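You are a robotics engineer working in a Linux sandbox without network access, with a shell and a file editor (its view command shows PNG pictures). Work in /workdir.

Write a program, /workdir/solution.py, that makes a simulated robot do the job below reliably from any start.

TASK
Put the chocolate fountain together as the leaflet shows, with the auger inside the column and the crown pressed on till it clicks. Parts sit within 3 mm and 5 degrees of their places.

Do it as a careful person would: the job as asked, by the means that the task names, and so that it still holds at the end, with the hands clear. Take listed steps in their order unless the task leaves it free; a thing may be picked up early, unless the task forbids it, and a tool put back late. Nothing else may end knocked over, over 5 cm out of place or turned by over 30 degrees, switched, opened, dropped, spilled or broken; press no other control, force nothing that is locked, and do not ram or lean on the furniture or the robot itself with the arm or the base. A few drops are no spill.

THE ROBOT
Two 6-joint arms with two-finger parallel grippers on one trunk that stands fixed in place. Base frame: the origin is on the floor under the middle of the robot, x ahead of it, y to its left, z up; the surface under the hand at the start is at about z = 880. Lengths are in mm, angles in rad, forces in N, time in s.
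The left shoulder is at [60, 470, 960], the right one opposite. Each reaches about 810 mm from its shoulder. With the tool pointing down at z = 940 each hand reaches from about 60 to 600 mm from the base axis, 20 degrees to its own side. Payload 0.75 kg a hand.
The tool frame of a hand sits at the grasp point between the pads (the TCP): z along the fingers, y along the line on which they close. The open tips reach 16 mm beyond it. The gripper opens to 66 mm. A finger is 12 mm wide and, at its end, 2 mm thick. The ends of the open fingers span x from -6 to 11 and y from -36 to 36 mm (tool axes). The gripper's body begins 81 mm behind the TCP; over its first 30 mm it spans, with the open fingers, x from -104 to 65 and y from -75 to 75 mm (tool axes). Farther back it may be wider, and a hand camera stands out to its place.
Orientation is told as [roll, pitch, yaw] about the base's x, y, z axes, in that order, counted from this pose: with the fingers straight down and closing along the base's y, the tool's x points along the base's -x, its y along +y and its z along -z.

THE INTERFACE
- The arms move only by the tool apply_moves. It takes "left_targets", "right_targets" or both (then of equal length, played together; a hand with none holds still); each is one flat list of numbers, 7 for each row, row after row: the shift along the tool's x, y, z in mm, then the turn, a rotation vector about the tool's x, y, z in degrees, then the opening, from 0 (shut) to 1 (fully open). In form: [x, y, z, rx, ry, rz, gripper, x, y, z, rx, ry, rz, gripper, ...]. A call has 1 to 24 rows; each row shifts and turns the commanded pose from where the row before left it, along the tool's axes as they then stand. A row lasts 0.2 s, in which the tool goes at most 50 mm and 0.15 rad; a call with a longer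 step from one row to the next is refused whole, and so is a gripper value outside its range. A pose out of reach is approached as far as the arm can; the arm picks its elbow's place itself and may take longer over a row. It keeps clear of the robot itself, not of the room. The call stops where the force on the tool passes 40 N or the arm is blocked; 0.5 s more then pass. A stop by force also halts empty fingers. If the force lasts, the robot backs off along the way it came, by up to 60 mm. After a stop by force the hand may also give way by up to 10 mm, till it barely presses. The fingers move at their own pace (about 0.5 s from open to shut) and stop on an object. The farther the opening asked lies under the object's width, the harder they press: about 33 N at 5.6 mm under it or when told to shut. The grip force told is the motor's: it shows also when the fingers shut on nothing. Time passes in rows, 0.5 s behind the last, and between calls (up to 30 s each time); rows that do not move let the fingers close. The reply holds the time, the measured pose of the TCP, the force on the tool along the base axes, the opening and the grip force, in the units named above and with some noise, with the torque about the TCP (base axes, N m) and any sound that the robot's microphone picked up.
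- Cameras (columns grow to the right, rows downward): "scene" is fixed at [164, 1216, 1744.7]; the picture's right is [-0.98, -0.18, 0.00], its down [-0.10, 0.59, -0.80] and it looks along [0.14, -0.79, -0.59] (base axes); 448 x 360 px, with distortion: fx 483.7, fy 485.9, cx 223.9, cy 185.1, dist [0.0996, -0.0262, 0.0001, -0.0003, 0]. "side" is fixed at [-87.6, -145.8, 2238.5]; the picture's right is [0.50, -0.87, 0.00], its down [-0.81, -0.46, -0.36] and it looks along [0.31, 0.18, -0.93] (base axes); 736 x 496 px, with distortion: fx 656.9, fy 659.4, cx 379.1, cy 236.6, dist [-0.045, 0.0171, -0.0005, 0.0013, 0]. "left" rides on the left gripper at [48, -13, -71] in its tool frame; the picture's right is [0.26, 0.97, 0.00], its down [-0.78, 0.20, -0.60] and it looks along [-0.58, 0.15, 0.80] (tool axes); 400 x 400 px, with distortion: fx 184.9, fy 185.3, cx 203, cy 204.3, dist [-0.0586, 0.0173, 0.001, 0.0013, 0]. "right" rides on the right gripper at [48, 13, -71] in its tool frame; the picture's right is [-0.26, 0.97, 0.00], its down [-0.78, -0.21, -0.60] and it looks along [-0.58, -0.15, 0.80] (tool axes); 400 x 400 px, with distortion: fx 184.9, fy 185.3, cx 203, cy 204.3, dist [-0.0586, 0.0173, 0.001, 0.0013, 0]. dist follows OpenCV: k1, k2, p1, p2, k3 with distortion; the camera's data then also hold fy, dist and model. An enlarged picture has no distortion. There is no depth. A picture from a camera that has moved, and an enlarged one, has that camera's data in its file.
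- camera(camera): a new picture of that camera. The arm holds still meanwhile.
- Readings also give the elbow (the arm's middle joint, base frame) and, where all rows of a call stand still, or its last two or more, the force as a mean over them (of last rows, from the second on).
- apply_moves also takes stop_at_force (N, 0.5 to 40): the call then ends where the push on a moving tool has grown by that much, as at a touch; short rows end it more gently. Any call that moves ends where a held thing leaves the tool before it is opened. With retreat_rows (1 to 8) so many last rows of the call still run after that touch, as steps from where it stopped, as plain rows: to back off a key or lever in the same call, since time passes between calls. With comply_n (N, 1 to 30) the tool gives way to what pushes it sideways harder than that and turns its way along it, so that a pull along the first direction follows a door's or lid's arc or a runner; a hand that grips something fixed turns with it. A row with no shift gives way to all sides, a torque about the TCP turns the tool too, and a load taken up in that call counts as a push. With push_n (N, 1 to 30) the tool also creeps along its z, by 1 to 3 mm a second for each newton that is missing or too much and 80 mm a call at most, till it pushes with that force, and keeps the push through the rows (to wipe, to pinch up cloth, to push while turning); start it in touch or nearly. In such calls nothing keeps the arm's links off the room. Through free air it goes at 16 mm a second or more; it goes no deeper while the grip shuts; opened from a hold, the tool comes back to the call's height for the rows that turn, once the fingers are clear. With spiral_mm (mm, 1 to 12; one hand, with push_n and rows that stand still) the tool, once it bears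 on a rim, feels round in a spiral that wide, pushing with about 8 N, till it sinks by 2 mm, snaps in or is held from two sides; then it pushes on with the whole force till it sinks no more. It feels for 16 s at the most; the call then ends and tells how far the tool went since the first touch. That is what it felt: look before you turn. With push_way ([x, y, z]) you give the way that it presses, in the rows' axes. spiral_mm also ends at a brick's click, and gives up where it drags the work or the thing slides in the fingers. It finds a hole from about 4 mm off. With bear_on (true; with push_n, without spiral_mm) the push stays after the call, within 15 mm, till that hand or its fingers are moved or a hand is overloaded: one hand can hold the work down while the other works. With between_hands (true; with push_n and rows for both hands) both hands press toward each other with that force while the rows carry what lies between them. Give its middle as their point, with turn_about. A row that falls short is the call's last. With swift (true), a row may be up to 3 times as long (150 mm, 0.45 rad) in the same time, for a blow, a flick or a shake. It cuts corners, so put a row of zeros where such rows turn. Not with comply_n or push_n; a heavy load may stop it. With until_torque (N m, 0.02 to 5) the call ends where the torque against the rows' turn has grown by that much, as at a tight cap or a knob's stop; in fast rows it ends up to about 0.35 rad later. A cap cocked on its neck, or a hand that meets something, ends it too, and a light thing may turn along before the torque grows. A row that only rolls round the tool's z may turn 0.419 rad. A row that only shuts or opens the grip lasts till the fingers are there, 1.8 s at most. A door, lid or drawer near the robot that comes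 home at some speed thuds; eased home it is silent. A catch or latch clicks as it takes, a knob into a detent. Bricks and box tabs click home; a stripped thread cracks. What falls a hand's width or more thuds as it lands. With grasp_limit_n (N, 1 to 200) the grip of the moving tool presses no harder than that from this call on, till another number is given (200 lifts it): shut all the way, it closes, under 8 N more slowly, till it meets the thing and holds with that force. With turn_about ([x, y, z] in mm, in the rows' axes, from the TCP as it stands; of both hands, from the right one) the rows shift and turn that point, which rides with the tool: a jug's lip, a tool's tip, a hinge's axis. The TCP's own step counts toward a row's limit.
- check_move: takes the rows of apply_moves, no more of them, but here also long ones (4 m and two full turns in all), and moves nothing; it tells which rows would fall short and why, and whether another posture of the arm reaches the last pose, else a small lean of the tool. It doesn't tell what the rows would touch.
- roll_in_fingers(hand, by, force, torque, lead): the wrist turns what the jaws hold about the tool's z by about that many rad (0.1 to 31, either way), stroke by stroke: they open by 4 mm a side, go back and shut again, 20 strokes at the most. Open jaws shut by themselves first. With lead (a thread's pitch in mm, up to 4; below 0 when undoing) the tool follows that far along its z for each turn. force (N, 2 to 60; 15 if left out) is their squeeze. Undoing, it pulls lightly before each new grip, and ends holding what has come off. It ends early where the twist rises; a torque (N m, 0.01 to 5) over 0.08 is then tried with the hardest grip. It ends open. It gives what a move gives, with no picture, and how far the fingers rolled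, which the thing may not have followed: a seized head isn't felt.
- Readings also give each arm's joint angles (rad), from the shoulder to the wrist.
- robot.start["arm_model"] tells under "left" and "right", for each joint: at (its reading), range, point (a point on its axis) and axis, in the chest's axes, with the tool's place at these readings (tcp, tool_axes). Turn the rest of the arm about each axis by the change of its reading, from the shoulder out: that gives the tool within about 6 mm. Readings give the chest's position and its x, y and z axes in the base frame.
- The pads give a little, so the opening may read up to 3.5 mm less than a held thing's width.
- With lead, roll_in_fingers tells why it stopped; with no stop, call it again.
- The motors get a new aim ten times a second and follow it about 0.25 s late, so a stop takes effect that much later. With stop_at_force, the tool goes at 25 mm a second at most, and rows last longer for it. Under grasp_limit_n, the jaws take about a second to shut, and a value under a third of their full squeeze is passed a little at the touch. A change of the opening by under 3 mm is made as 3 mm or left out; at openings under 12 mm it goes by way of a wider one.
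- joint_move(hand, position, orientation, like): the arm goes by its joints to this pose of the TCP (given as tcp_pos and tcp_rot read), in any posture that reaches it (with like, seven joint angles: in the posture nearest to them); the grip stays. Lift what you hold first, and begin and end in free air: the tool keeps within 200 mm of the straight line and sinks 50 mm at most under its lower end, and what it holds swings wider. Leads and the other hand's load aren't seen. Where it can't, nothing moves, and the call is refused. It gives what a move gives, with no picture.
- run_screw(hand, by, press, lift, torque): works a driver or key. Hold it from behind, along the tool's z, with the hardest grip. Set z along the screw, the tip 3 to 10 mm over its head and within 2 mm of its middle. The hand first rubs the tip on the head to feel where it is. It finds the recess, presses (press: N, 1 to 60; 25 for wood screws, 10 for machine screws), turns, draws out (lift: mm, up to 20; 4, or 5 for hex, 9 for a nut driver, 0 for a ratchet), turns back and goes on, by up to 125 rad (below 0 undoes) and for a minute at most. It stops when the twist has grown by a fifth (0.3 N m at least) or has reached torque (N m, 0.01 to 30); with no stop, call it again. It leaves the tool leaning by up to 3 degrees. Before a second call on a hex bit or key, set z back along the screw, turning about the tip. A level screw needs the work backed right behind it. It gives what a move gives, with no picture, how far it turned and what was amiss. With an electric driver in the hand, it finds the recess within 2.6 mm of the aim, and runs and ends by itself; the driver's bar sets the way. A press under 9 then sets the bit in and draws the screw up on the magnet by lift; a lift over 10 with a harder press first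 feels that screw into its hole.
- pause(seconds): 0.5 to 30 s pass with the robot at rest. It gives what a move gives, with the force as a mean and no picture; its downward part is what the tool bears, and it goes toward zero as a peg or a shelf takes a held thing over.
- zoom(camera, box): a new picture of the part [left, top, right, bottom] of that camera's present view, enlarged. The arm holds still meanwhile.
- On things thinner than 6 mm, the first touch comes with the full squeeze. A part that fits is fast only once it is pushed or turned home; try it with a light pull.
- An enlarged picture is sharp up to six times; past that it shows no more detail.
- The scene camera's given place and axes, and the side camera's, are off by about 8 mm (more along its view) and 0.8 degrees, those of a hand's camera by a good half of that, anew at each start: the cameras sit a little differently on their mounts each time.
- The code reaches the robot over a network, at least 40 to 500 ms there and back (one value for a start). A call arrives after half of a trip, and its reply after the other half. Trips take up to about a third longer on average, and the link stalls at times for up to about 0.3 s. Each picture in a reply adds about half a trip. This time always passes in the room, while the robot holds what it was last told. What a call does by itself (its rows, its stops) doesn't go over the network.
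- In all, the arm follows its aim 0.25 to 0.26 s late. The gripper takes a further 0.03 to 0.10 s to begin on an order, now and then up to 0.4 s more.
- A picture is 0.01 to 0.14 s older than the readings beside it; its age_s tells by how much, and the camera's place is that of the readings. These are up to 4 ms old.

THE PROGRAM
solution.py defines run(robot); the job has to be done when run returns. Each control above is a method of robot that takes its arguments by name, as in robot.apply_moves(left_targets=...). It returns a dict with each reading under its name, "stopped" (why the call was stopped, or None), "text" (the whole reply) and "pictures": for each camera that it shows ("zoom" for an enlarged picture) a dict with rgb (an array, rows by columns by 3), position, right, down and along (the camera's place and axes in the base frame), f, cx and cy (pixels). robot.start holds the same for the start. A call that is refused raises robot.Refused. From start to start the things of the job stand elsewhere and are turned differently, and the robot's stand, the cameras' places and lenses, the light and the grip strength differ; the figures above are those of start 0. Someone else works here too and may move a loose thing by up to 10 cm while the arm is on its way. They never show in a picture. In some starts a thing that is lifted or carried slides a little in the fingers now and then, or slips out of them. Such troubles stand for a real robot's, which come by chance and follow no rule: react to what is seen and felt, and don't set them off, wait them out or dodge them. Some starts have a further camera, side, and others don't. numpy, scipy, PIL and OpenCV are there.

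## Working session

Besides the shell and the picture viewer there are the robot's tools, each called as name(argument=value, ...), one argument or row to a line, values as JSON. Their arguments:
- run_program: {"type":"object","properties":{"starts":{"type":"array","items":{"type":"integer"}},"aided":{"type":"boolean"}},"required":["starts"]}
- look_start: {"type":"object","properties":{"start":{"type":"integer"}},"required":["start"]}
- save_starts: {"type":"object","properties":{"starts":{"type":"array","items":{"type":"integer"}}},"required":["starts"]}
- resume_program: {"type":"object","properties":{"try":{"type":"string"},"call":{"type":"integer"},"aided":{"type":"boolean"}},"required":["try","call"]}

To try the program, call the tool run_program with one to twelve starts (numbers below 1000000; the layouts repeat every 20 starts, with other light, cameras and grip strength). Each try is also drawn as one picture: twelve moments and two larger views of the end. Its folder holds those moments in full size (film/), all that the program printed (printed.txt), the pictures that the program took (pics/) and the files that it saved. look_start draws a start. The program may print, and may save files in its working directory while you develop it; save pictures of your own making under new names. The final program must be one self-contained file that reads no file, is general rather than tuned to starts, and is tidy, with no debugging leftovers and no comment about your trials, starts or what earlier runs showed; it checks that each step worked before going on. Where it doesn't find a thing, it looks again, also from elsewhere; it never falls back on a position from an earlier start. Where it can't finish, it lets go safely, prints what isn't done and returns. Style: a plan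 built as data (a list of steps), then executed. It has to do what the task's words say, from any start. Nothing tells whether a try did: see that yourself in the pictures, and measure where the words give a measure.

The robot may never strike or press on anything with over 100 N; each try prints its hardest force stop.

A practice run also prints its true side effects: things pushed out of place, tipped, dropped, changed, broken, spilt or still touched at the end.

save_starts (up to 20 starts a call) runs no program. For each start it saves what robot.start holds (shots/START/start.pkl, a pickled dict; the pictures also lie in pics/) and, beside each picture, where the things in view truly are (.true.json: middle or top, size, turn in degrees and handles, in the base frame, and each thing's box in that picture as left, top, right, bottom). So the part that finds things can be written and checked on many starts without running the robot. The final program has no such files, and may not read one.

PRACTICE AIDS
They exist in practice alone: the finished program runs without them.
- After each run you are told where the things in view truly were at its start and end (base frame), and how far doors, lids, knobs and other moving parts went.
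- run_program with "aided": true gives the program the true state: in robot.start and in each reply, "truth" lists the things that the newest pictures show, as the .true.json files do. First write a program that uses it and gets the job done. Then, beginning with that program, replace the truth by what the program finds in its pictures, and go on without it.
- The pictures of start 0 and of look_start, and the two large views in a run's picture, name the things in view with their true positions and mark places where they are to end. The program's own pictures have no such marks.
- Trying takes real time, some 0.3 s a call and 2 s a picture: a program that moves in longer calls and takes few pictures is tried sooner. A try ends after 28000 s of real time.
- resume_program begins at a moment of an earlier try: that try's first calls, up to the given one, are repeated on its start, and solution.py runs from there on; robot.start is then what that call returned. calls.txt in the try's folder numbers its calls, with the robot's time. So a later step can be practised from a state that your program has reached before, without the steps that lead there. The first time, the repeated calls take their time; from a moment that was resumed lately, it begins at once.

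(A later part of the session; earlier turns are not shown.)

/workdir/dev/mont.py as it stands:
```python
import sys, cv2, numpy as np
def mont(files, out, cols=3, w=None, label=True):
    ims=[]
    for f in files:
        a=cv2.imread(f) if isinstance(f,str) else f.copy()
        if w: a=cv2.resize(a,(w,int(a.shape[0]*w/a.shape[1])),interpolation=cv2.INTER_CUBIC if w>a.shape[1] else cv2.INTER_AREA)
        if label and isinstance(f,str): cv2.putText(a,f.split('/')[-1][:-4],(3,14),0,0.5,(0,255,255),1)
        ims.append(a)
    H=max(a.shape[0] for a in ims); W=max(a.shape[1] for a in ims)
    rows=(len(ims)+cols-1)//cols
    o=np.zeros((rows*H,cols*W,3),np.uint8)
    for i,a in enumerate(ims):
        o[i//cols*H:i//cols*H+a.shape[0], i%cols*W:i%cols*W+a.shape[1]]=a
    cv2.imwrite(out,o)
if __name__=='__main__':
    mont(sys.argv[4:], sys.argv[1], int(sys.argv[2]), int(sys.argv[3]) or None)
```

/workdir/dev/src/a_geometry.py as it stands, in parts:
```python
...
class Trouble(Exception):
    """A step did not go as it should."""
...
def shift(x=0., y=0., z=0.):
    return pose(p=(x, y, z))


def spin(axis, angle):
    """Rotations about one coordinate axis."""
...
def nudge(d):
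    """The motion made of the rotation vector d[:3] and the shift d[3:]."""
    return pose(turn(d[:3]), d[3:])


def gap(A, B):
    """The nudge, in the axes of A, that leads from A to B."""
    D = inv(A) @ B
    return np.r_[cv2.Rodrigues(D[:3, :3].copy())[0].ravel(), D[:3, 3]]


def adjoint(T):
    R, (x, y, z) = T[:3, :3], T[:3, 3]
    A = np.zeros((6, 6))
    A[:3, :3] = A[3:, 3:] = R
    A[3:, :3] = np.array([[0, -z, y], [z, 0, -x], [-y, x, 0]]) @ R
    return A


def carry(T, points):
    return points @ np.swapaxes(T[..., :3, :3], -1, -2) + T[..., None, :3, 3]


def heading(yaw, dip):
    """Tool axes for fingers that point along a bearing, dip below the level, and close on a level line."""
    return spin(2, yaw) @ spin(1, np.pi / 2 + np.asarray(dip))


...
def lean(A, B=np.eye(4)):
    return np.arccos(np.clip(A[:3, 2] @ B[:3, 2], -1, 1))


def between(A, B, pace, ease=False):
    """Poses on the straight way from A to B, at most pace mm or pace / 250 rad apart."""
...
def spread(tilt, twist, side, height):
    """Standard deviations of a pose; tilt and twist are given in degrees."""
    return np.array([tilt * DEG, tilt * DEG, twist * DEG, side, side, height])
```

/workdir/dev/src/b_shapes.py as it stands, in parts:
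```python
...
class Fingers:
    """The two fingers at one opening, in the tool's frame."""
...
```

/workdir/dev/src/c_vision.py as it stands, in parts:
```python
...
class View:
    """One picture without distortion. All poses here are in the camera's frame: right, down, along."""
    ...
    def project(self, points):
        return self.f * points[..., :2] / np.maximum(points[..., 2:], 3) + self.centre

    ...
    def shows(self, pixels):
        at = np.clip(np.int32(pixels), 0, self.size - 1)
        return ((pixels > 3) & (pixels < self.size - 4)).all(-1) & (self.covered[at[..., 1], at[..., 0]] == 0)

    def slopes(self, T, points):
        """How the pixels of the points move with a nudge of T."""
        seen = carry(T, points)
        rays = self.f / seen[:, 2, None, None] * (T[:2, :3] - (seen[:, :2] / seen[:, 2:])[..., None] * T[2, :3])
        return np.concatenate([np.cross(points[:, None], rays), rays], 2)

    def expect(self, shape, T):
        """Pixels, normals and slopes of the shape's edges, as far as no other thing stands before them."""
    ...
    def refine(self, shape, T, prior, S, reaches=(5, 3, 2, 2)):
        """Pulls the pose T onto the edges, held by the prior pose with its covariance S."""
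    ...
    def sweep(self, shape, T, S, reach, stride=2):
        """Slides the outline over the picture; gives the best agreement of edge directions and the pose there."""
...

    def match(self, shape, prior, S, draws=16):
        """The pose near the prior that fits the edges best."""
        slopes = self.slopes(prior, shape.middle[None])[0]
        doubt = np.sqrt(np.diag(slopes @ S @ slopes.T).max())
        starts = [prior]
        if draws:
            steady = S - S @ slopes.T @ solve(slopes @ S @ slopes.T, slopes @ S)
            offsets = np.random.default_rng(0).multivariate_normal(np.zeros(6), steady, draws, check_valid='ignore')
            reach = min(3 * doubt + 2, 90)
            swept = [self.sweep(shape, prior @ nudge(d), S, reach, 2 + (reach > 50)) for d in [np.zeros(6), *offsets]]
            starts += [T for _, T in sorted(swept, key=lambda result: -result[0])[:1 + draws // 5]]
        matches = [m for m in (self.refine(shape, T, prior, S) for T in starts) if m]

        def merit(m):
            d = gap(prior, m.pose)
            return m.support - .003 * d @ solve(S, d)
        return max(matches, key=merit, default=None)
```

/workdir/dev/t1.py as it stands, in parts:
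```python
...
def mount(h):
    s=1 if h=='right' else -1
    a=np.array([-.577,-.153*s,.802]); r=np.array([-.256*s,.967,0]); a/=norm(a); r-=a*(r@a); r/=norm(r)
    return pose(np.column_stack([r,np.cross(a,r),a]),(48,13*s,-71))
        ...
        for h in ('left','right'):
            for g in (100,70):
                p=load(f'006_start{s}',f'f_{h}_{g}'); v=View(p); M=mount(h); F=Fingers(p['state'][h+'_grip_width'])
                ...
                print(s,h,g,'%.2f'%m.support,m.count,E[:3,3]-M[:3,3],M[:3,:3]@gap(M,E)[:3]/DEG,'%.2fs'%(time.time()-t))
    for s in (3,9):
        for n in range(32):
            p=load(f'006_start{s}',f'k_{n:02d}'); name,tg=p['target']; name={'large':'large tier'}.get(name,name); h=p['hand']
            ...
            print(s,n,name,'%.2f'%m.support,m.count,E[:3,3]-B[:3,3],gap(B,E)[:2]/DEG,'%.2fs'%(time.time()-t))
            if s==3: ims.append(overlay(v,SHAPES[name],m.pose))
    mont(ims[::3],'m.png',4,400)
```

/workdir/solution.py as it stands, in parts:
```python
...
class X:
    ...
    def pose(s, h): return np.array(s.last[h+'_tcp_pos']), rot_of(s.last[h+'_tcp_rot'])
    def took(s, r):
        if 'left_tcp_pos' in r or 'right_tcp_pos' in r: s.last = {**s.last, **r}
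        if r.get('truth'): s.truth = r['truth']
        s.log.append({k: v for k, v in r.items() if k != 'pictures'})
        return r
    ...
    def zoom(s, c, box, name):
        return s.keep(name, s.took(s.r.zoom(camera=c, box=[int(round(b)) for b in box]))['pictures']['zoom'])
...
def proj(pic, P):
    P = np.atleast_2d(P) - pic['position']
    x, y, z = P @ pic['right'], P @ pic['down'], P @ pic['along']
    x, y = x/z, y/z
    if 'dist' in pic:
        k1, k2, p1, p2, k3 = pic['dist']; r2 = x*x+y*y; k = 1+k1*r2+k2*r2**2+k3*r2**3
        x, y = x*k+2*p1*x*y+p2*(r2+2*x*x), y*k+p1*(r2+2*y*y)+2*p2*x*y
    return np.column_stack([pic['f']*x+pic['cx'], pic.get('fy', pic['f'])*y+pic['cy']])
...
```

```bash
cd /workdir/dev; python - <<'E'
s=open('src/c_vision.py').read()
a=s.index('    def match(self')
s=s[:a]+'''    def match(self, shape, prior, S):
        """The pose near the prior that fits the edges best. The vaguer the prior, the more guesses are tried."""
        def merit(m):
            d = gap(prior, m.pose)
            return m.support - .003 * d @ solve(S, d)
        centre, edges = self.slopes(prior, shape.middle[None])[0], self.expect(shape, prior)[2]
        moving = centre @ S @ centre.T
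        steady = S - S @ centre.T @ solve(moving, centre @ S)
        blur = np.sqrt(abs(np.linalg.eigvals(steady @ edges.T @ edges / (len(edges) + 1))))
        draws, reach = int(min(np.prod(1 + np.minimum(blur, 8)), 70)), min(3 * np.sqrt(moving.max()) + 2, 90)
        rng = np.random.default_rng(0)
        best = self.refine(shape, prior, prior, S)
        for width in (1, .5, .3)[:1 + (draws > 3) + (draws > 20)]:
            around = prior if width == 1 or not best else best.pose
            offsets = width * rng.multivariate_normal(np.zeros(6), steady, 1 + int(draws * width), check_valid='ignore')
            offsets[0] = 0
            swept = [self.sweep(shape, around @ nudge(d), S, reach, 2 + (reach > 50)) for d in offsets]
            swept.sort(key=lambda result: -result[0])
            found = [best] + [self.refine(shape, T, prior, S) for _, T in swept[:2 + len(swept) // 12]]
            best = max(filter(None, found), key=merit, default=None)
            reach = min(reach, 10)
        return best


'''
open('src/c_vision.py','w').write(s)
s=open('t1.py').read().replace(',S,24)',',S)').replace(',S,16)',',S)').replace("    for s in (3,9):\n        for n in range(32):","    for s in (3,9):\n        for n in range(16 if s==3 else 0,32,1 if s==3 else 2):").replace("if s==3: ims","if n in(0,2,8,10,16,23,25,28): ims").replace('ims[::3]','ims').replace("for g in (100,70)","for g in (100,)")
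open('t1.py','w').write(s)
E
python t1.py
```

```text
0 left 100 0.95 113 [ 4.14 -4.79 -6.41] [-0.14 -0.14 -0.41] 0.17s
0 right 100 0.93 95 [ 2.65 -1.31 -0.68] [-0.03 -0.5   0.23] 0.10s
3 left 100 0.95 111 [ 1.74 -3.2  -5.59] [-0.43 -0.15 -0.39] 0.11s
3 right 100 0.95 102 [-1.15  0.42 -4.01] [-0.28 -0.6   0.44] 0.11s
9 left 100 0.95 82 [1.03 2.88 7.22] [ 0.1  -0.07 -0.31] 0.08s
9 right 100 0.94 86 [-6.97  1.08  3.74] [ 0.06 -0.36  0.19] 0.08s
3 16 large tier 0.79 203 [-12.21  -8.48  -5.48] [0.11 4.4 ] 0.09s
3 17 large tier 0.85 178 [ -6.57 -10.11 -13.99] [-0.53  3.76] 0.07s
3 18 large tier 0.83 188 [-11.63 -17.72 -15.07] [-1.5   4.62] 0.08s
3 19 large tier 0.88 178 [ -2.52 -12.87 -16.87] [-1.04  3.72] 0.09s
3 20 large tier 0.85 173 [  5.38 -32.24 -18.46] [-2.58  2.9 ] 0.09s
3 21 large tier 0.85 185 [-18.67  -6.64 -19.76] [-0.77  3.81] 0.06s
3 22 large tier 0.85 177 [-13.19  -7.41 -11.14] [-0.13  4.23] 0.08s
3 23 large tier 0.87 170 [ -0.78 -13.36 -19.92] [-1.21  3.38] 0.08s
3 24 base 0.72 330 [-16.52 -14.63  -8.6 ] [-0.99  3.95] 0.12s
3 25 base 0.65 350 [-12.23 -13.71 -14.15] [-1.28  3.69] 0.14s
3 26 base 0.68 348 [-14.91 -18.06 -14.88] [-1.98  3.63] 0.12s
3 27 base 0.67 291 [ -7.81 -15.2  -16.77] [-1.74  3.68] 0.12s
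3 28 base 0.73 242 [ -1.43 -29.31 -22.67] [-2.84  3.55] 0.12s
3 29 base 0.68 364 [-21.57 -13.21 -20.18] [-1.5   3.46] 0.14s
3 30 base 0.68 346 [-19.23 -12.22 -11.42] [-0.65  3.79] 0.11s
3 31 base 0.69 241 [ -2.28 -17.66 -18.79] [-2.23  3.07] 0.10s
9 0 basin 0.63 389 [2.14 8.72 7.7 ] [ 1.49 -0.63] 0.07s
9 2 basin 0.51 387 [ 6.77  9.28 10.82] [ 1.44 -0.31] 0.08s
9 4 basin 0.69 358 [ 8.12  2.03 15.3 ] [-1.47 -2.65] 0.08s
9 6 basin 0.60 377 [ 2.47 14.26  6.92] [ 0.96 -0.27] 0.08s
9 8 base 0.72 307 [5.18 7.2  3.46] [ 1.4  -0.18] 0.10s
9 10 base 0.68 344 [7.21 6.8  6.37] [ 0.31 -1.21] 0.11s
9 12 base 0.69 328 [4.14 1.58 7.24] [-1.41  0.12] 0.12s
9 14 base 0.64 354 [ 9.8  11.24  2.86] [ 1.25 -0.16] 0.17s
9 16 large tier 0.76 203 [-7.46 -2.74  3.37] [0.66 0.1 ] 0.09s
9 18 large tier 0.79 192 [-11.41   0.92   0.37] [-0.05  0.32] 0.09s
9 20 large tier 0.81 174 [-10.03  -5.72  -4.14] [-1.01  0.29] 0.16s
9 22 large tier 0.83 176 [-8.73 -1.24  3.54] [ 0.52 -0.13] 0.09s
9 24 base 0.67 334 [-7.16 -1.68  2.14] [ 0.43 -0.07] 0.12s
9 26 base 0.64 343 [-7.34  0.24  0.69] [ 0.31 -0.7 ] 0.14s
9 28 base 0.66 290 [-6.11 -6.46 -4.37] [-1.01  0.03] 0.17s
9 30 base 0.64 343 [-7.55  0.14  2.7 ] [ 0.47 -0.02] 0.29s
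```

View /workdir/dev/m.png

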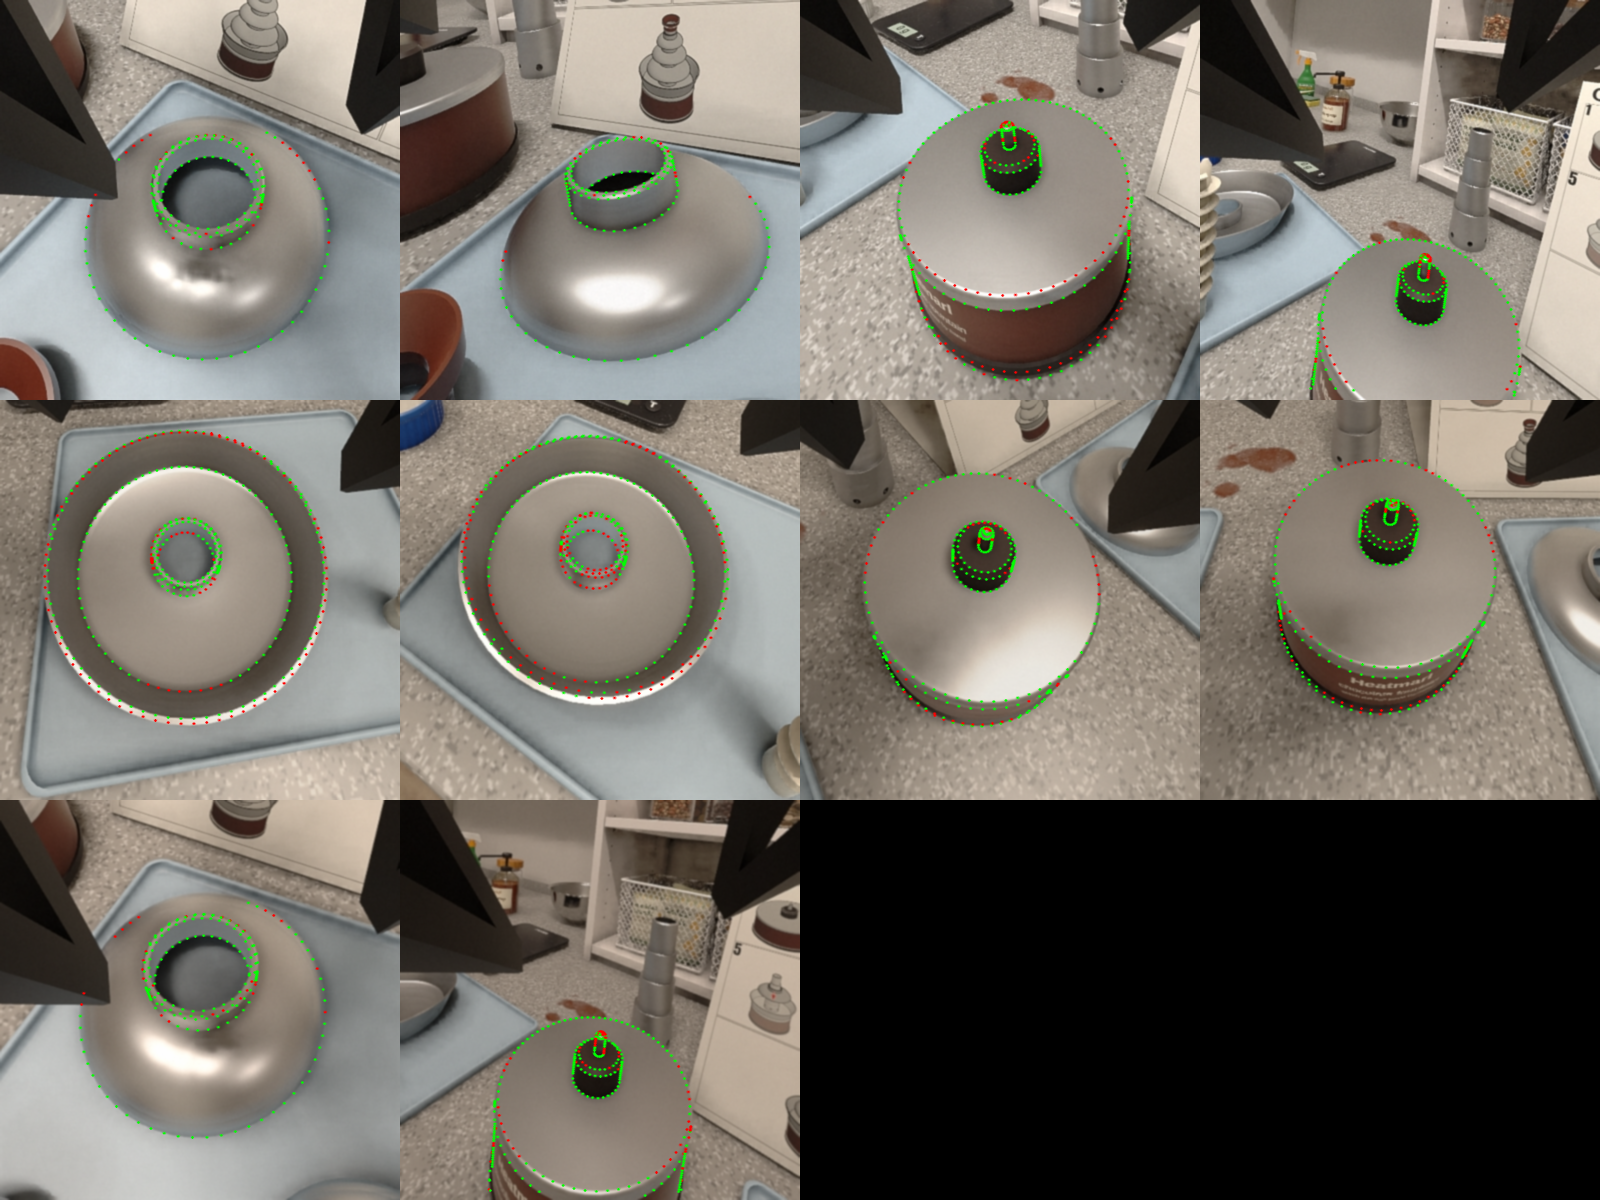

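```bash
cd /workdir/dev/src
cat > d_arm.py <<'E'
# -------------------------------------------------------------------------------------------------------------- arms

class Arm:
    """Kinematics and motion of one arm. Joints: waist, shoulder, elbow, forearm roll, wrist, hand roll."""
    UPPER, CRANK, FORE, HAND = 305.94, .1974, 300., 200.
    LOW, HIGH = np.array([-2.4, -1.6, .5, -2.2, .18, -2.8]), np.array([2.4, 1.15, 2.9, 2.2, 2.08, 2.8])
    FRICTION = np.array([6., 8.5, 10., 5., 3., 5.]) / 1000
    GIVE = np.array([0., 0., 0., 0., 0., 0.]) / 1000

    def __init__(self, robot, name):
        self.robot, self.name, self.eye = robot, name, name + ' camera'
        self.side = 1 if name == 'left' else -1
        self.shoulder = np.add(robot.start['chest position'], robot.start['arm_model'][name]['point'][1])
        self.lead, self.grip, self.mount = np.zeros(6), 1., None
        self.read(robot.start)

    def read(self, reply):
        self.reply, self.opening = reply, reply[self.name + '_grip_width']
        roll, pitch, yaw = reply[self.name + '_tcp_rot']
        self.q = self.angles(pose(spin(2, yaw) @ spin(1, pitch) @ spin(0, roll) @ spin(1, np.pi),
                                  reply[self.name + '_tcp_pos']))

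    def chain(self, q):
        """The tool's pose, and each joint's axis and place."""
        waist = spin(2, q[..., 0])
        fore = waist @ spin(1, q[..., 1] + q[..., 2]) @ spin(2, q[..., 3])
        hand = fore @ spin(1, q[..., 4]) @ spin(2, q[..., 5])
        elbow = self.shoulder + self.UPPER * (waist @ spin(1, q[..., 1] + self.CRANK))[..., 2]
        wrist = elbow + self.FORE * fore[..., 2]
        axes = [waist[..., 2], waist[..., 1], waist[..., 1], fore[..., 2], fore[..., 1], hand[..., 2]]
        places = [self.shoulder + 0 * elbow] * 2 + [elbow] + [wrist] * 3
        return pose(hand, wrist + self.HAND * hand[..., 2]), np.stack(axes, -2), np.stack(places, -2)

    def angles(self, T):
        """The joint angles for tool poses, with the elbow up."""
        wrist = T[..., :3, 3] - self.HAND * T[..., :3, 2] - self.shoulder
        waist, span = np.arctan2(wrist[..., 1], wrist[..., 0]), norm(wrist, axis=-1)
        bend = np.arccos(np.clip((span ** 2 - self.UPPER ** 2 - self.FORE ** 2) / (2 * self.UPPER * self.FORE), -1, 1))
        upper = np.arccos(wrist[..., 2] / span) - np.arctan2(np.sin(bend), self.UPPER / self.FORE + np.cos(bend))
        M = spin(1, -upper - bend) @ spin(2, -waist) @ T[..., :3, :3]
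        return np.stack([waist, upper - self.CRANK, bend + self.CRANK, np.arctan2(M[..., 1, 2], M[..., 0, 2]),
                         np.arccos(np.clip(M[..., 2, 2], -1, 1)), np.arctan2(M[..., 2, 1], -M[..., 2, 0])], -1)

    def leeway(self, T):
        """How far the joints stay inside their useful ranges at these poses; below 0 they are outside."""
        q, wrist = self.angles(T), T[..., :2, 3] - self.HAND * T[..., :2, 2] - self.shoulder[:2]
        return np.minimum(np.minimum(q - self.LOW, self.HIGH - q).min(-1), norm(wrist, axis=-1) / 130 - 1)

    def bearing(self, point):
        return np.arctan2(point[1] - self.shoulder[1], point[0] - self.shoulder[0])

    def weights(self, q):
        """Rough torques of the arm's own weight on its joints, in N m."""
        T, axes, places = self.chain(q)
        torques = np.zeros(6)
        for joints, newtons, point in ((2, 8, places[1:3].mean(0)), (3, 7, places[2:4].mean(0)),
                                       (6, 9, T[:3, 3] - 110 * T[:3, 2])):
            torques[:joints] += newtons / 1000 * (np.cross(UP, point - places) * axes).sum(1)[:joints]
        return torques

    def play(self, rows, **options):
        for first in range(0, len(rows), 24):
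            targets = [float(value) for row in rows[first:first + 24] for value in (*row, self.grip)]
            try:
                self.read(self.robot.apply_moves(**{self.name + '_targets': targets}, **options))
            except self.robot.Refused as why:
                raise Trouble(f'the {self.name} arm refused a move: {why}')
            if self.reply['stopped']:
                self.lead = np.zeros(6)
                raise Trouble(f'the {self.name} arm stopped: {self.reply["stopped"]}')

    def follow(self, path, extra=0):
        """Runs through these joint angles. Each joint is told to lead by its friction, the way that it moves."""
        def aim(lead):
            return self.chain(at + lead - self.GIVE * self.weights(at))[0]
        at, lead = self.q, np.clip(self.lead, -self.FRICTION, self.FRICTION)
        last, rows = aim(self.lead), []
        for q in path:
            moves = abs(q - at) > self.FRICTION / 25
            at, lead = np.where(moves, q, at), np.where(moves, np.sign(q - at) * self.FRICTION, lead)
            for T in between(last, aim(lead + extra), 35):
                d, last = gap(last, T), T
                rows.append([*d[3:], *d[:3] / DEG])
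        self.play(rows + [np.zeros(6)])
        self.lead = at + lead + extra - self.q

    def unhindered(self):
        """Nothing held the arm back, so it leads by no more than its friction."""
        self.lead = np.clip(self.lead, -self.FRICTION, self.FRICTION)

    def open_to(self, grip):
        self.grip = grip
        self.play([np.zeros(6)] * 3)


E
cat > e_world.py <<'E'
# -------------------------------------------------------------------------------------------------------- estimation

class World:
    """A tree of frames with a Kalman filter over their errors. A frame hangs on an arm, another frame or nothing."""
    JOINT_ERRORS = np.array([1.5, .8, .7, 2.8, 2., 3.5, .08, .08, .2]) * DEG
    WOBBLE = spread(.08, .1, .35, .35)

    def __init__(self, arms):
        self.x, self.P = np.zeros(0), np.zeros((0, 0))
        self.slot, self.parent, self.rest = {}, {}, {}
        self.put('counter', None, shift(z=880), spread(.02, .001, .01, 3))
        for arm in arms:
            self.put(arm, None, None, self.JOINT_ERRORS)
            self.put(arm.name, arm, np.eye(4), self.WOBBLE)

    def put(self, name, parent, rest, doubt):
        """Sets a frame anew and forgets what was known of it."""
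        if name not in self.slot:
            self.slot[name] = slice(len(self.x), len(self.x) + len(doubt))
            self.x, self.P = np.pad(self.x, (0, len(doubt))), np.pad(self.P, (0, len(doubt)))
        at = self.slot[name]
        self.x[at] = self.P[at] = self.P[:, at] = 0
        self.parent[name], self.rest[name] = parent, rest
        self.loosen(name, doubt)

    def loosen(self, name, doubt):
        self.P[self.slot[name], self.slot[name]] += np.diag(np.square(doubt))

    def forget(self, name):
        self.parent.pop(name, None)

    def knows(self, name):
        return name in self.parent

    def moved(self, arm, angle):
        """The part of the hand's error that the joints don't explain fades into a new one as the arm moves."""
        at, kept = self.slot[arm.name], np.exp(-angle / .5)
        self.x[at] *= kept
        self.P[at] *= kept
        self.P[:, at] *= kept
        self.loosen(arm.name, self.WOBBLE * np.sqrt(1 - kept ** 2))

    @staticmethod
    def bending(arm, q):
        """The matrix that turns an arm's errors (offsets, and give under weight) into joint angles."""
        return np.hstack([np.eye(6), np.diag(arm.weights(q))[:, [1, 2, 4]]])

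    def frame(self, name):
        """A frame's pose, and how it moves (as a twist in the base frame) with the errors."""
        J = np.zeros((6, len(self.x)))
        if name is None:
            return np.eye(4), J
        at = self.slot[name]
        if isinstance(name, Arm):
            bending = self.bending(name, name.q)
            T, axes, places = name.chain(name.q + bending @ self.x[at])
            J[:, at] = np.hstack([axes, np.cross(places, axes)]).T @ bending
            return T, J
        T, J = self.frame(self.parent[name])
        T = T @ self.rest[name] @ nudge(self.x[at])
        J[:, at] += adjoint(T)
        return T, J

    def __getitem__(self, name):
        return self.frame(name)[0]

    def relative(self, origin, name):
        """The pose of one frame in another, and how it is nudged by the errors."""
        (A, a), (B, b) = self.frame(origin), self.frame(name)
        return inv(A) @ B, adjoint(inv(B)) @ (b - a)

    def hand_over(self, name, parent, doubt):
        """Hangs a frame on another parent, where it is."""
        T, L = self.relative(parent, name)
        F = np.eye(len(self.x))
        F[self.slot[name]] = L
        self.x[self.slot[name]], self.P = 0, F @ self.P @ F.T
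        self.parent[name], self.rest[name] = parent, T
        self.loosen(name, doubt)

    def motor_angles(self, arm, T):
        """The joint readings at which the hand truly has these poses."""
        q = arm.angles(T @ inv(nudge(self.x[self.slot[arm.name]])))
        return np.array([true - self.bending(arm, true) @ self.x[self.slot[arm]] for true in q])

    def fuse(self, eye, name, match, floor):
        """Takes in a match, trusting it no further than the floor."""
        soften = inv(np.eye(6) + match.weight @ np.diag(floor ** 2))
        weight, pull, before = soften @ match.weight, soften @ match.pull, self.x
        for _ in range(3):
            T, L = self.relative(eye, name)
            gain = self.P @ L.T @ inv(np.eye(6) + weight @ L @ self.P @ L.T)
            self.x = before + gain @ (pull - weight @ (gap(match.pose, T) + L @ (before - self.x)))
        P = self.P - gain @ weight @ L @ self.P
        self.P = (P + P.T) / 2


E
cat > f_space.py <<'E'
# -------------------------------------------------------------------------------------------------------- free space

FINGER_BALLS = np.array([(3.4, 4, 10, 6), (2.5, 7, -3, 10), (1, 12, -24, 16), (0, 22, -52, 28)])
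HAND_BALLS = np.array([(0, -52, -97, 27), (0, -18, -97, 27), (0, 18, -97, 27), (0, 52, -97, 27), (54, 0, -80, 16),
                       (54, 13, -80, 16), (54, -13, -80, 16), (34, 0, -102, 22), (-87, 0, -115, 34),
                       (-48, 0, -118, 27), (0, 0, -135, 36), (0, 0, -170, 36), (0, 0, -205, 40)])
# Fixed things behind the fountain's place, as boxes from its foot: the leaning leaflet in three steps, and the shelf.
KEEP_OUT = np.array([((88, -480, 0), (300, -52, 90)), ((153, -480, 90), (300, -52, 180)),
                     ((218, -480, 180), (300, -52, 270)), ((262, -700, 0), (600, 160, 900))])


def balls(arm, T, opening):
    """Balls (x, y, z, radius) that cover the arm at these tool poses; those of the fingers come first."""
    fingers = FINGER_BALLS + [0, opening / 2, 0, 0]
    local = np.vstack([fingers, fingers * [1, -1, 1, 1], HAND_BALLS])
    places = arm.chain(arm.angles(T))[2]
    links = [places[..., i, :] + share * (places[..., i + 1, :] - places[..., i, :])
             for i, shares in ((1, (.4, .6, .8, 1)), (2, (.17, .34, .5, .67, .84))) for share in shares]
    centres = np.concatenate([carry(T, local[:, :3]), np.stack(links, -2)], -2)
    radii = np.r_[local[:, 3], [45] * 4, [36] * 5]
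    return np.concatenate([centres, np.broadcast_to(radii[:, None], centres.shape[:-1] + (1,))], -1)


def solids(centres, half_x=0, half_y=0, radius=0, half_z=0, rounding=0):
    """Upright boxes, cylinders and balls in one form: a box, widened by a level radius, then rounded all over."""
    sizes = np.broadcast_arrays(centres[..., 0], half_x, half_y, radius, half_z, rounding)[1:]
    return np.concatenate([centres, np.stack(sizes, -1)], -1)


def ball_solids(cover):
    return solids(cover[..., :3], rounding=cover[..., 3])


def box_solids(boxes):
    half = (boxes[:, 1] - boxes[:, 0]) / 2
    return solids(boxes.mean(1), half[:, 0], half[:, 1], half_z=half[:, 2])


def part_solids(shape, T):
    radius, bottom, top = shape.bulk.T
    return solids(carry(T, np.outer((bottom + top) / 2, UP)), radius=radius, half_z=(top - bottom) / 2)


def distance(moving, standing):
    """The least distance of the moving solids, for each of their places, from the standing ones."""
    apart, both = abs(moving[..., None, :3] - standing[:, :3]), moving[..., None, 3:] + standing[:, 3:]
    level = norm(np.maximum(apart[..., :2] - both[..., :2], 0), axis=-1) - both[..., 2]
    rise = apart[..., 2] - both[..., 3]
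    gaps = np.hypot(np.maximum(level, 0), np.maximum(rise, 0)) + np.minimum(np.maximum(level, rise), 0) - both[..., 4]
    return gaps.min((-1, -2), initial=1000)


def route(arm, start, goal, clearance):
    """Corners of a short way from start to goal that stays within reach and keeps clear of things."""
    rng = np.random.default_rng(1)
    ends = np.array([start, goal])
    room, leeway = clearance(ends), min(0, arm.leeway(ends).min() - .03)

    def passable(A, B):
        way = between(A, B, 12)
        needed = np.minimum((room + .2 * norm(way[:, None, :3, 3] - ends[:, :3, 3], axis=2)).min(1) - 2, 25)
        return (arm.leeway(way) > leeway).all() and (clearance(way) > needed).all()

    stops = [start, goal]
    for share in np.r_[np.zeros(15), np.ones(15), rng.random(70)]:
        T = start @ nudge(share * gap(start, goal))
        inward = (arm.shoulder - T[:3, 3]) * [1, 1, 0] * rng.random() ** 2 * .6
        place = T[:3, 3] + inward + UP * rng.uniform(-30, 240) + rng.normal(0, 50 * np.sin(np.pi * share), 3)
        swing = rng.random() ** 2 * (arm.bearing(place) - np.arctan2(T[1, 2], T[0, 2]))
        stops.append(pose(spin(2, swing) @ T[:3, :3], place))
    stops = np.array(stops)
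    stops = stops[(arm.leeway(stops) > 0) & (clearance(stops) > 20) | (np.arange(len(stops)) < 2)]
    lengths = norm(stops[:, None, :3, 3] - stops[:, :3, 3], axis=2) + 40
    queue, done = [(0, 0, [0])], set()
    while queue:
        _, length, way = heapq.heappop(queue)
        if way[-1] in done or len(way) > 1 and not passable(stops[way[-2]], stops[way[-1]]):
            continue
        if way[-1] == 1:
            return stops[way[1:]]
        done.add(way[-1])
        for stop in set(range(len(stops))) - done:
            further = length + lengths[way[-1], stop]
            heapq.heappush(queue, (further + lengths[stop, 1], further, way + [stop]))
    raise Trouble(f'the {arm.name} arm has no clear way')


E
cat > g_cell.py <<'E'
# ------------------------------------------------------------------------------------------------ looking and moving

class Cell:
    """The robot in its workplace: moves clear of what it knows, and looks for what it doesn't."""
    CAMERA_FLOOR = spread(.15, .5, .15, .15)
    STANDING = spread(.15, 2, 4, 2.5)

    def __init__(self, robot):
        self.robot = robot
        self.arms = self.left, self.right = Arm(robot, 'left'), Arm(robot, 'right')
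        self.world = World(self.arms)
        self.site = None

    def other(self, arm):
        return self.right if arm is self.left else self.left

    def known(self):
        return [name for name in SHAPES if self.world.knows(name)]

    def load(self, arm):
        return next((name for name in self.known() if self.world.parent[name] == arm.name), None)

    def clearance(self, arm, T, near=(), load=None, opening=None, alone=False):
        """Room round the arm at these tool poses. Only the hand's body counts against the parts that are near."""
        world, other = self.world, self.other(arm)
        held = self.load(arm)
        name, grasp = load or (held, world.relative(arm.name, held)[0] if held else None)
        body = ball_solids(balls(arm, T, arm.opening if opening is None else opening))
        top = world['counter'][2, 3] + (5 if len(self.known()) == len(SHAPES) else 180)
        room = [box_solids(np.array([((200, -1500, 0), (1500, 1500, top))]))]
        if self.site is not None:
            room.append(box_solids(KEEP_OUT + self.site))
        if not alone:
            room.append(ball_solids(balls(other, world[other.name], other.opening) + [0, 0, 0, 25]))
        close = [np.zeros((0, 8))]
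        for part in self.known():
            if part != name:
                (close if part in near else room).append(part_solids(SHAPES[part], world[part]))
        room = np.vstack(room)
        least = np.minimum(distance(body, room), distance(body[..., 8:, :], np.vstack(close)) + 6)
        if name:
            least = np.minimum(least, distance(part_solids(SHAPES[name], T @ grasp), room['counter' in near:]))
        return least

    def run_through(self, arm, corners, pace):
        path, last, before = [], self.world[arm.name], arm.q
        for T in corners:
            path.append(between(last, T, pace, ease=True))
            last = T
        try:
            arm.follow(self.world.motor_angles(arm, np.concatenate(path)))
        finally:
            self.world.moved(arm, norm(arm.q - before))

    def straight(self, arm, T, pace=12):
        self.run_through(arm, [T], pace)
        arm.unhindered()

    def travel(self, arm, T):
        corners = route(arm, self.world[arm.name], T, lambda poses: self.clearance(arm, poses))
        self.run_through(arm, corners, 24 if self.load(arm) else 34)
        arm.unhindered()

    def home_in(self, arm, T, within=.5):
        """Corrects the hand's pose till it is within so many mm, 0.3 degrees counting as one."""
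        for _ in range(5):
            d = gap(self.world[arm.name], T)
            if max(norm(d[3:]), norm(d[:3]) / (.6 * DEG)) < within:
                break
            self.straight(arm, T)

    def park(self, arm):
        T = pose(heading(-.1 * arm.side, 55 * DEG), (330, 440 * arm.side, 1230))
        if norm(gap(self.world[arm.name], T)[3:]) > 30:
            self.travel(arm, T)

    def face(self, arm, target, reach, dip, swing=0, roll=0, avoid=np.zeros((0, 8))):
        """Brings the hand's camera to where it sees the target, as near as may be to this distance and attitude."""
        ways = np.array(list(itertools.product((0, -30, 40, 80, 130), (0, -10, 10, -20, 20, 32),
                                               (0, -15, 15, -30, 30, -45, 45))), float)
        R = heading(arm.bearing(target) + (swing + ways[:, 2]) * DEG, (dip + ways[:, 1]) * DEG) @ spin(2, roll * DEG)
        T = pose(R, target) @ pose(p=np.outer(reach + ways[:, 0], [-.03, 0, -1]) - [40, 0, 0])
        room = np.minimum(self.clearance(arm, T), distance(ball_solids(balls(arm, T, 66)), avoid) - 25)
        other = self.other(arm)
        sight = target + (carry(T, np.array([[48., 0, -71]])) - target) * np.linspace(.35, .9, 8)[:, None]
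        blinds = [ball_solids(balls(other, self.world[other.name], other.opening))]
        blinds += [part_solids(SHAPES[name], self.world[name]) for name in self.known()
                   if norm(self.world[name][:2, 3] - target[:2]) > 25]
        blind = np.maximum(40 - distance(solids(sight), np.vstack(blinds)), 0)
        cost = abs(ways) @ [.2, .8, .6] + blind + 1000 * ((room < 20) | (arm.leeway(T) < .02))
        for best in np.argsort(cost)[:4]:
            if cost[best] < 1000 and self.reaches(arm, T[best]):
                return True
        return False

    def reaches(self, arm, T):
        try:
            route(arm, self.world[arm.name], T, lambda poses: self.clearance(arm, poses))
        except Trouble:
            return False
        self.travel(arm, T)
        return True

    def shoot(self, arm, box):
        """An enlarged picture from the hand, with all that may stand before the parts in it."""
        world, other = self.world, self.other(arm)
        picture = self.robot.zoom(camera=arm.name, box=[int(edge) for edge in box])['pictures']['zoom']
        told = pose(np.column_stack([picture[axis] for axis in ('right', 'down', 'along')]), picture['position'])
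        if arm.mount is None:
            arm.mount = inv(arm.chain(arm.q)[0]) @ told
            world.put(arm.eye, arm.name, arm.mount, spread(.5, .5, 4.5, 4.5))
        arm.q = arm.angles(told @ inv(arm.mount))
        view, back = View(picture), inv(world[arm.eye])
        view.arm, view.fingers = arm, [carry(back @ world[arm.name], block) for block in Fingers(arm.opening).blocks]
        cover = balls(other, world[other.name], other.opening)
        view.balls = np.column_stack([carry(back, cover[:, :3]), cover[:, 3] + 1])
        return view

    def frame_on(self, arm, points, margin):
        """The square of the hand camera's picture that holds these points, or None."""
        lens = self.robot.start['pictures'][arm.name]
        size, seen = lens['rgb'].shape[0], carry(inv(self.world[arm.eye]), points)
        flat = np.clip(seen[:, :2] / np.maximum(seen[:, 2:], 5), -1.3, 1.3)
        r2 = (flat ** 2).sum(1, keepdims=True)
        pixels = lens['f'] * flat * (1 + lens['dist'][0] * r2 + lens['dist'][1] * r2 ** 2) + [lens['cx'], lens['cy']]
        low, high = np.clip(pixels.min(0), 0, size), np.clip(pixels.max(0), 0, size)
        if (high - low).min() < 4:
            return None
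        side = int(np.clip((high - low).max() + 2 * margin * lens['f'] / np.median(norm(seen, axis=1)), 66, size))
        corner = np.int32(np.clip((low + high - side) / 2, 0, size - side))
        return [*corner, *corner + side]

    def screen(self, view, name):
        """Readies a view for one part: the fingers and all other parts may hide it."""
        view.cover(view.fingers)
        view.bodies = []
        for part in self.known():
            T = self.world.relative(view.arm.eye, part)[0]
            if part != name and (view.shows(view.project(carry(T, SHAPES[part].hull))).any() or norm(T[:3, 3]) < 150):
                view.bodies.append((SHAPES[part], inv(T)))

    def see(self, view, name, shape=None, least=.42):
        """Matches a known part in the view and learns from it; tells how well it fitted."""
        if shape is None:
            shape = SHAPES[name]
            self.screen(view, name)
        T, L = self.world.relative(view.arm.eye, name)
        match = view.match(shape, T, L @ self.world.P @ L.T + np.diag(self.CAMERA_FLOOR ** 2) * 4)
        if match is None or match.support < least:
            return 0
        self.world.fuse(view.arm.eye, name, match, self.CAMERA_FLOOR)
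        return match.support

    def look(self, arm, names, points=None, margin=10):
        """Takes one picture of these parts, or of these points on them; gives the names of those that were seen."""
        if points is None:
            points = np.vstack([carry(self.world[name], SHAPES[name].hull) for name in names])
        box = self.frame_on(arm, points, margin)
        view = box and self.shoot(arm, box)
        return [name for name in names if view and self.see(view, name)]

    def calibrate_hand(self, arm):
        """Finds from the fingers' outline how the camera sits on its mount."""
        fits = 0
        for grip in (.6, .8, 1):
            arm.open_to(grip)
            arm.read(self.robot.pause(seconds=.5))
            fits += self.see(self.shoot(arm, (90, 110, 310, 330)), arm.name, Fingers(arm.opening), .65) > 0
        return fits > 1

    def guesses(self, view, name):
        """Poses at which a part may stand upright in the view, the likeliest first."""
        world, shape = self.world, SHAPES[name]
        eye, floor = world[view.arm.eye], world['counter'][2, 3] + 3
        self.screen(view, name)
        found = []
        for pixel in itertools.product(*(np.linspace(35, size - 35, 5) for size in view.size)):
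            ray = eye[:3, :3] @ np.r_[(pixel - view.centre) / view.f, 1]
            foot = eye[:3, 3] + ray * (floor + shape.height / 2 - eye[2, 3]) / min(ray[2], -.01) - shape.middle
            if norm(foot - eye[:3, 3]) < 750 and view.shows(np.array(pixel)):
                for twist in range(0, 360, 90) if isinstance(shape, Screw) else [0]:
                    T = inv(eye) @ pose(spin(2, twist * DEG), foot)
                    found.append(view.sweep(shape, T, np.diag(spread(0, 0, 50, 0) ** 2), 46))
        chosen = []
        for score, T in sorted(found, key=lambda result: -result[0]):
            T = eye @ T
            taken = [(world[part], SHAPES[part].bulk[0, 0]) for part in self.known()] + [(G, 0) for G in chosen]
            if score > .12 and all(norm(T[:2, 3] - G[:2, 3]) > radius + .7 * shape.radius for G, radius in taken):
                chosen.append(T)
        return chosen[:3]

    def confirm(self, arm, name, T):
        """Takes a close look at a guess, and keeps the part if it stands there."""
        world = self.world
        doubt = self.STANDING * [1, 1, 30 if isinstance(SHAPES[name], Screw) else 1, 1, 1, 1]
        if name == 'base':
            T, doubt = shift(z=world['counter'][2, 3] - T[2, 3]) @ T, spread(.05, .1, 15, .05)
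        world.put(name, 'counter', inv(world['counter']) @ T, doubt)
        box = self.frame_on(arm, carry(T, SHAPES[name].hull), 14)
        if box and self.see(self.shoot(arm, box), name, least=.52):
            return True
        world.forget(name)
        return False

    def scan(self, arm, names):
        """Searches the free part of the hand camera's picture for the parts that are not known."""
        for box in ((90, 0, 310, 220), (0, 0, 220, 220), (180, 0, 400, 220)):
            missing = [name for name in names if not self.world.knows(name)]
            view = self.shoot(arm, box) if missing else None
            for name in missing:
                any(self.confirm(arm, name, T) for T in self.guesses(view, name))

    def search(self, names, spots):
        """Scans these spots on the counter, then again from other sides, till the parts are known."""
        for (dip, swing, reach), spot in itertools.product(((62, 0, 290), (48, 25, 260), (78, -25, 270)), spots):
            if all(map(self.world.knows, names)):
                return
            arm = min(self.arms, key=lambda arm: norm(arm.shoulder[:2] - spot[:2]))
            if swing < 0 and norm(self.other(arm).shoulder[:2] - spot[:2]) < 700:
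                arm = self.other(arm)
            self.park(self.other(arm))
            if self.face(arm, spot, reach, dip, swing * arm.side):
                self.scan(arm, names)
        missing = [name for name in names if not self.world.knows(name)]
        if missing:
            raise Trouble('not found: ' + ', '.join(missing))

    def find_parts(self, names, first=()):
        offsets = ((-50, 240), (-50, -250), (130, 100), (-110, 0), (100, 280), (40, -120), (-50, 400), (-50, -400))
        self.search(names, [*first, *(self.site + (x, y, 30) for x, y in offsets)])

    def survey(self):
        """Calibrates both arms on the base, then finds the other parts."""
        world = self.world
        for arm in self.arms:
            self.park(arm)
            if not self.calibrate_hand(arm):
                self.face(arm, np.array([400., 250 * arm.side, 900]), 300, 70)
                if not self.calibrate_hand(arm):
                    raise Trouble(f'the {arm.name} camera does not show the fingers')
        self.search(['base'], [np.array([x, y, 920.]) for x, y in ((440, 50), (440, -150), (440, 250), (560, 50))])
        self.site = world['base'][:3, 3]
        for arm in sorted(self.arms, key=lambda arm: norm(world[arm.name][:3, 3] - self.site)):
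            self.park(self.other(arm))
            for reach, dip, swing, roll in ((240, 60, 0, 0), (260, 38, 0, 20), (190, 75, 30, 0), (240, 45, -25, -20)):
                if self.face(arm, world['base'][:3, 3] + 55 * UP, reach, dip, swing * arm.side, roll * arm.side):
                    self.look(arm, ['base'], margin=22)
        self.site = world['base'][:3, 3]
        self.find_parts(list(SHAPES))


E
cat > h_job.py <<'E'
def run(robot):
    cell = Cell(robot)
    cell.survey()
E
cat > z_dbg.py <<'E'


# ===================================================== development only
import time as _time, pickle as _pickle, traceback as _tb, copy as _copy
np.set_printoptions(precision=2, suppress=True, linewidth=220)
_LOG = open('log.txt', 'w'); _D = dict(pic=0, calls=0, truth={}, clock=0., cmd={}, moves=[], sees=[], t0=_time.process_time())
_print = print
def log(*a): _print('%6.1f c%-3d' % (_D['clock'], _D['calls']), *a, file=_LOG, flush=True)
def print(*a): _print(*a); log('PRINT', *a)
class _Robot:
    def __init__(s, r):
        s._r, s.start, s.Refused = r, r.start, r.Refused; s._took(r.start)
    def _took(s, r):
        _D['clock'] = r.get('clock', _D['clock']); T = r.get('truth') or []
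        for t in (T['things'] if isinstance(T, dict) else T):
            if 'fountain' in t['name']: _D['truth'][t['name'].replace('fountain ', '')] = (t, _D['calls'])
    def __getattr__(s, n):
        f = getattr(s._r, n)
        def call(**k):
            r = f(**k); _D['calls'] += 1; s._took(r)
            if n == 'zoom': _D['pic'] += 1; _D['last_rgb'] = r['pictures']['zoom']['rgb']
            if n == 'apply_moves':
                for h in ('left', 'right'):
                    if h + '_targets' in k:
                        _D['moves'].append((h, np.reshape(k[h + '_targets'], (-1, 7)), {a: b for a, b in r.items() if a not in ('pictures', 'truth')}))
                extra = [l for l in r['text'].split('\n') if not l.startswith(('clock', 'left_', 'right_', 'chest', 'truth'))]
                if r['stopped'] or any(w in r['text'] for w in ('reach', 'sound', 'click', 'thud', 'hear')): log('TEXT', r['stopped'], ' | '.join(extra)[:300])
            return r
        return call
def _err(w, name):
    if name not in _D['truth'] or _D['truth'][name][1] != _D['calls']: return ''
    t = _D['truth'][name][0]; T = w[name]
    return 'err %s lean %.1f/%s' % (np.round(carry(T, SHAPES[name].middle[None])[0] - t['centre'], 1), lean(T) / DEG, t.get('tilt'))
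def _wrap(cls, name):
    def deco(f):
        old = getattr(cls, name); setattr(cls, name, lambda *a, **k: f(old, *a, **k))
    return deco
@_wrap(Cell, 'shoot')
def _(old, s, arm, box):
    v = old(s, arm, box); v.n = _D['calls']; v.box = [int(b) for b in box]; return v
@_wrap(View, 'match')
def _(old, v, shape, prior, S):
    m = old(v, shape, prior, S); _D['m'] = (m, prior, S); return m
@_wrap(Cell, 'see')
def _(old, s, v, name, *a, **k):
    _D['m'] = None; r = old(s, v, name, *a, **k)
    if not _D['m']: return r
    m, prior, S = _D['m']; d = gap(prior, m.pose) if m else np.zeros(6)
    key = {id(x): n for n, x in SHAPES.items()}
    _D['sees'].append(dict(n=v.n, arm=v.arm.name, name=name, f=v.f, centre=v.centre, fingers=v.fingers if name in SHAPES else [], balls=v.balls, bodies=[(key[id(a)], b) for a, b in v.bodies], prior=prior, S=S, pose=m and m.pose, support=m and m.support, ok=bool(r), opening=v.arm.opening, post=s.world.relative(v.arm.eye, name)[0], parent=str(s.world.parent.get(name))))
    log('  see#%d' % (len(_D['sees']) - 1), v.arm.name[0], name, 'box', v.box[2] - v.box[0], 'ok' if r else 'NO', m and '%.2f n%d' % (m.support, m.count), 'd', np.round(d[:2] / DEG, 1), np.round(d[3:], 1), 'chi %.0f' % (d @ solve(S, d)), _err(s.world, name) if name in SHAPES else '')
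    return r
@_wrap(Cell, 'run_through')
def _(old, s, arm, corners, pace):
    try: old(s, arm, corners, pace)
    finally:
        T = s.world[arm.name]; G = corners[-1]
        log('  move', arm.name[0], len(corners), 'to', np.round(G[:3, 3]), 'off', np.round(T[:3, 3] - G[:3, 3], 1), '%.1fdeg' % (norm(gap(T, G)[:3]) / DEG), 'lead', np.round(arm.lead * 1000).astype(int), 'F', arm.reply[arm.name + '_contact_force'], 'w', arm.opening)
@_wrap(Cell, '__init__')
def _(old, s, robot):
    old(s, robot); _D['cell'] = s
@_wrap(Trouble, '__init__')
def _(old, s, *a):
    old(s, *a); log('TROUBLE', *a)
_run = run
def run(robot):
    try: _run(_Robot(robot))
    except Exception: print(_tb.format_exc())
    w = _D['cell'].world
    for arm in _D['cell'].arms: log(arm.name, 'offsets', w.x[w.slot[arm]] / DEG, 'sd', np.sqrt(np.diag(w.P))[w.slot[arm]] / DEG)
    for n in _D['cell'].known(): log(n, w[n][:3, 3], 'lean %.1f' % (lean(w[n]) / DEG), 'truth', _D['truth'].get(n, ({},))[0].get('centre'))
    _print('cpu %.0f calls %d pics %d clock %.0f' % (_time.process_time() - _D['t0'], _D['calls'], _D['pic'], _D['clock']))
    _pickle.dump({k: _D[k] for k in ('moves', 'sees')}, open('dbg.pkl', 'wb'))
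E
cat > ../build.sh <<'E'
#!/bin/bash
cd /workdir/dev/src
if [ "$1" = final ]; then cat [a-h]_*.py > /workdir/solution.py; else cat [a-h]_*.py z_dbg.py $1 > /workdir/solution.py; fi
python -m py_compile /workdir/solution.py && wc -l /workdir/solution.py
E
chmod +x ../build.sh; ../build.sh; cd ..; cat > t2.py <<'E'
import pickle,glob,types,time
exec(''.join(open(n).read() for n in sorted(glob.glob('/workdir/dev/src/[a-h]_*.py'))))
np.set_printoptions(precision=3, suppress=True, linewidth=200)
st=pickle.load(open('/workdir/shots/0/start.pkl','rb'))
c=Cell(types.SimpleNamespace(start=st))
for a in c.arms:
    print(a.q,st[a.name+'_joint angles'],a.chain(a.q)[0][:3,3],a.chain(a.q)[2][2],st[a.name+'_elbow'],a.weights(a.q))
    T=pose(heading(-.1*a.side,55*DEG),(330,440*a.side,1230)); t=time.time()
    print(a.leeway(T),c.clearance(a,np.array([c.world[a.name],T])),route(a,c.world[a.name],T,lambda p:c.clearance(a,p))[:,:3,3],time.time()-t)
E
python t2.py
```

```text
959 /workdir/solution.py
[-0.868  0.109  1.222  0.001  1.831 -0.865] [0.867, 0.11, 0.0, 1.222, 0.0, 1.831, 0.864] [ 305.8  180.3 1123. ] [ 119.814  399.424 1251.662] [119.9, 400.0, 1252.1] [ 0.     5.474  3.626 -0.001 -0.016  0.   ]
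0.20651115775938678 [ 46.451 137.211] [[ 330.  440. 1230.]] 0.05891990661621094
[1.075 0.541 0.561 0.001 2.061 1.069] [1.075, 0.543, 0.0, 0.559, 0.002, 2.061, 1.068] [ 283.   -57.1 1121.9] [ 157.973 -288.936 1186.274] [157.9, -289.1, 1185.8] [ 0.     7.446  3.328 -0.001 -0.017  0.   ]
0.20669307191026998 [ 43.706 137.198] [[ 330. -440. 1230.]] 0.02400684356689453
```

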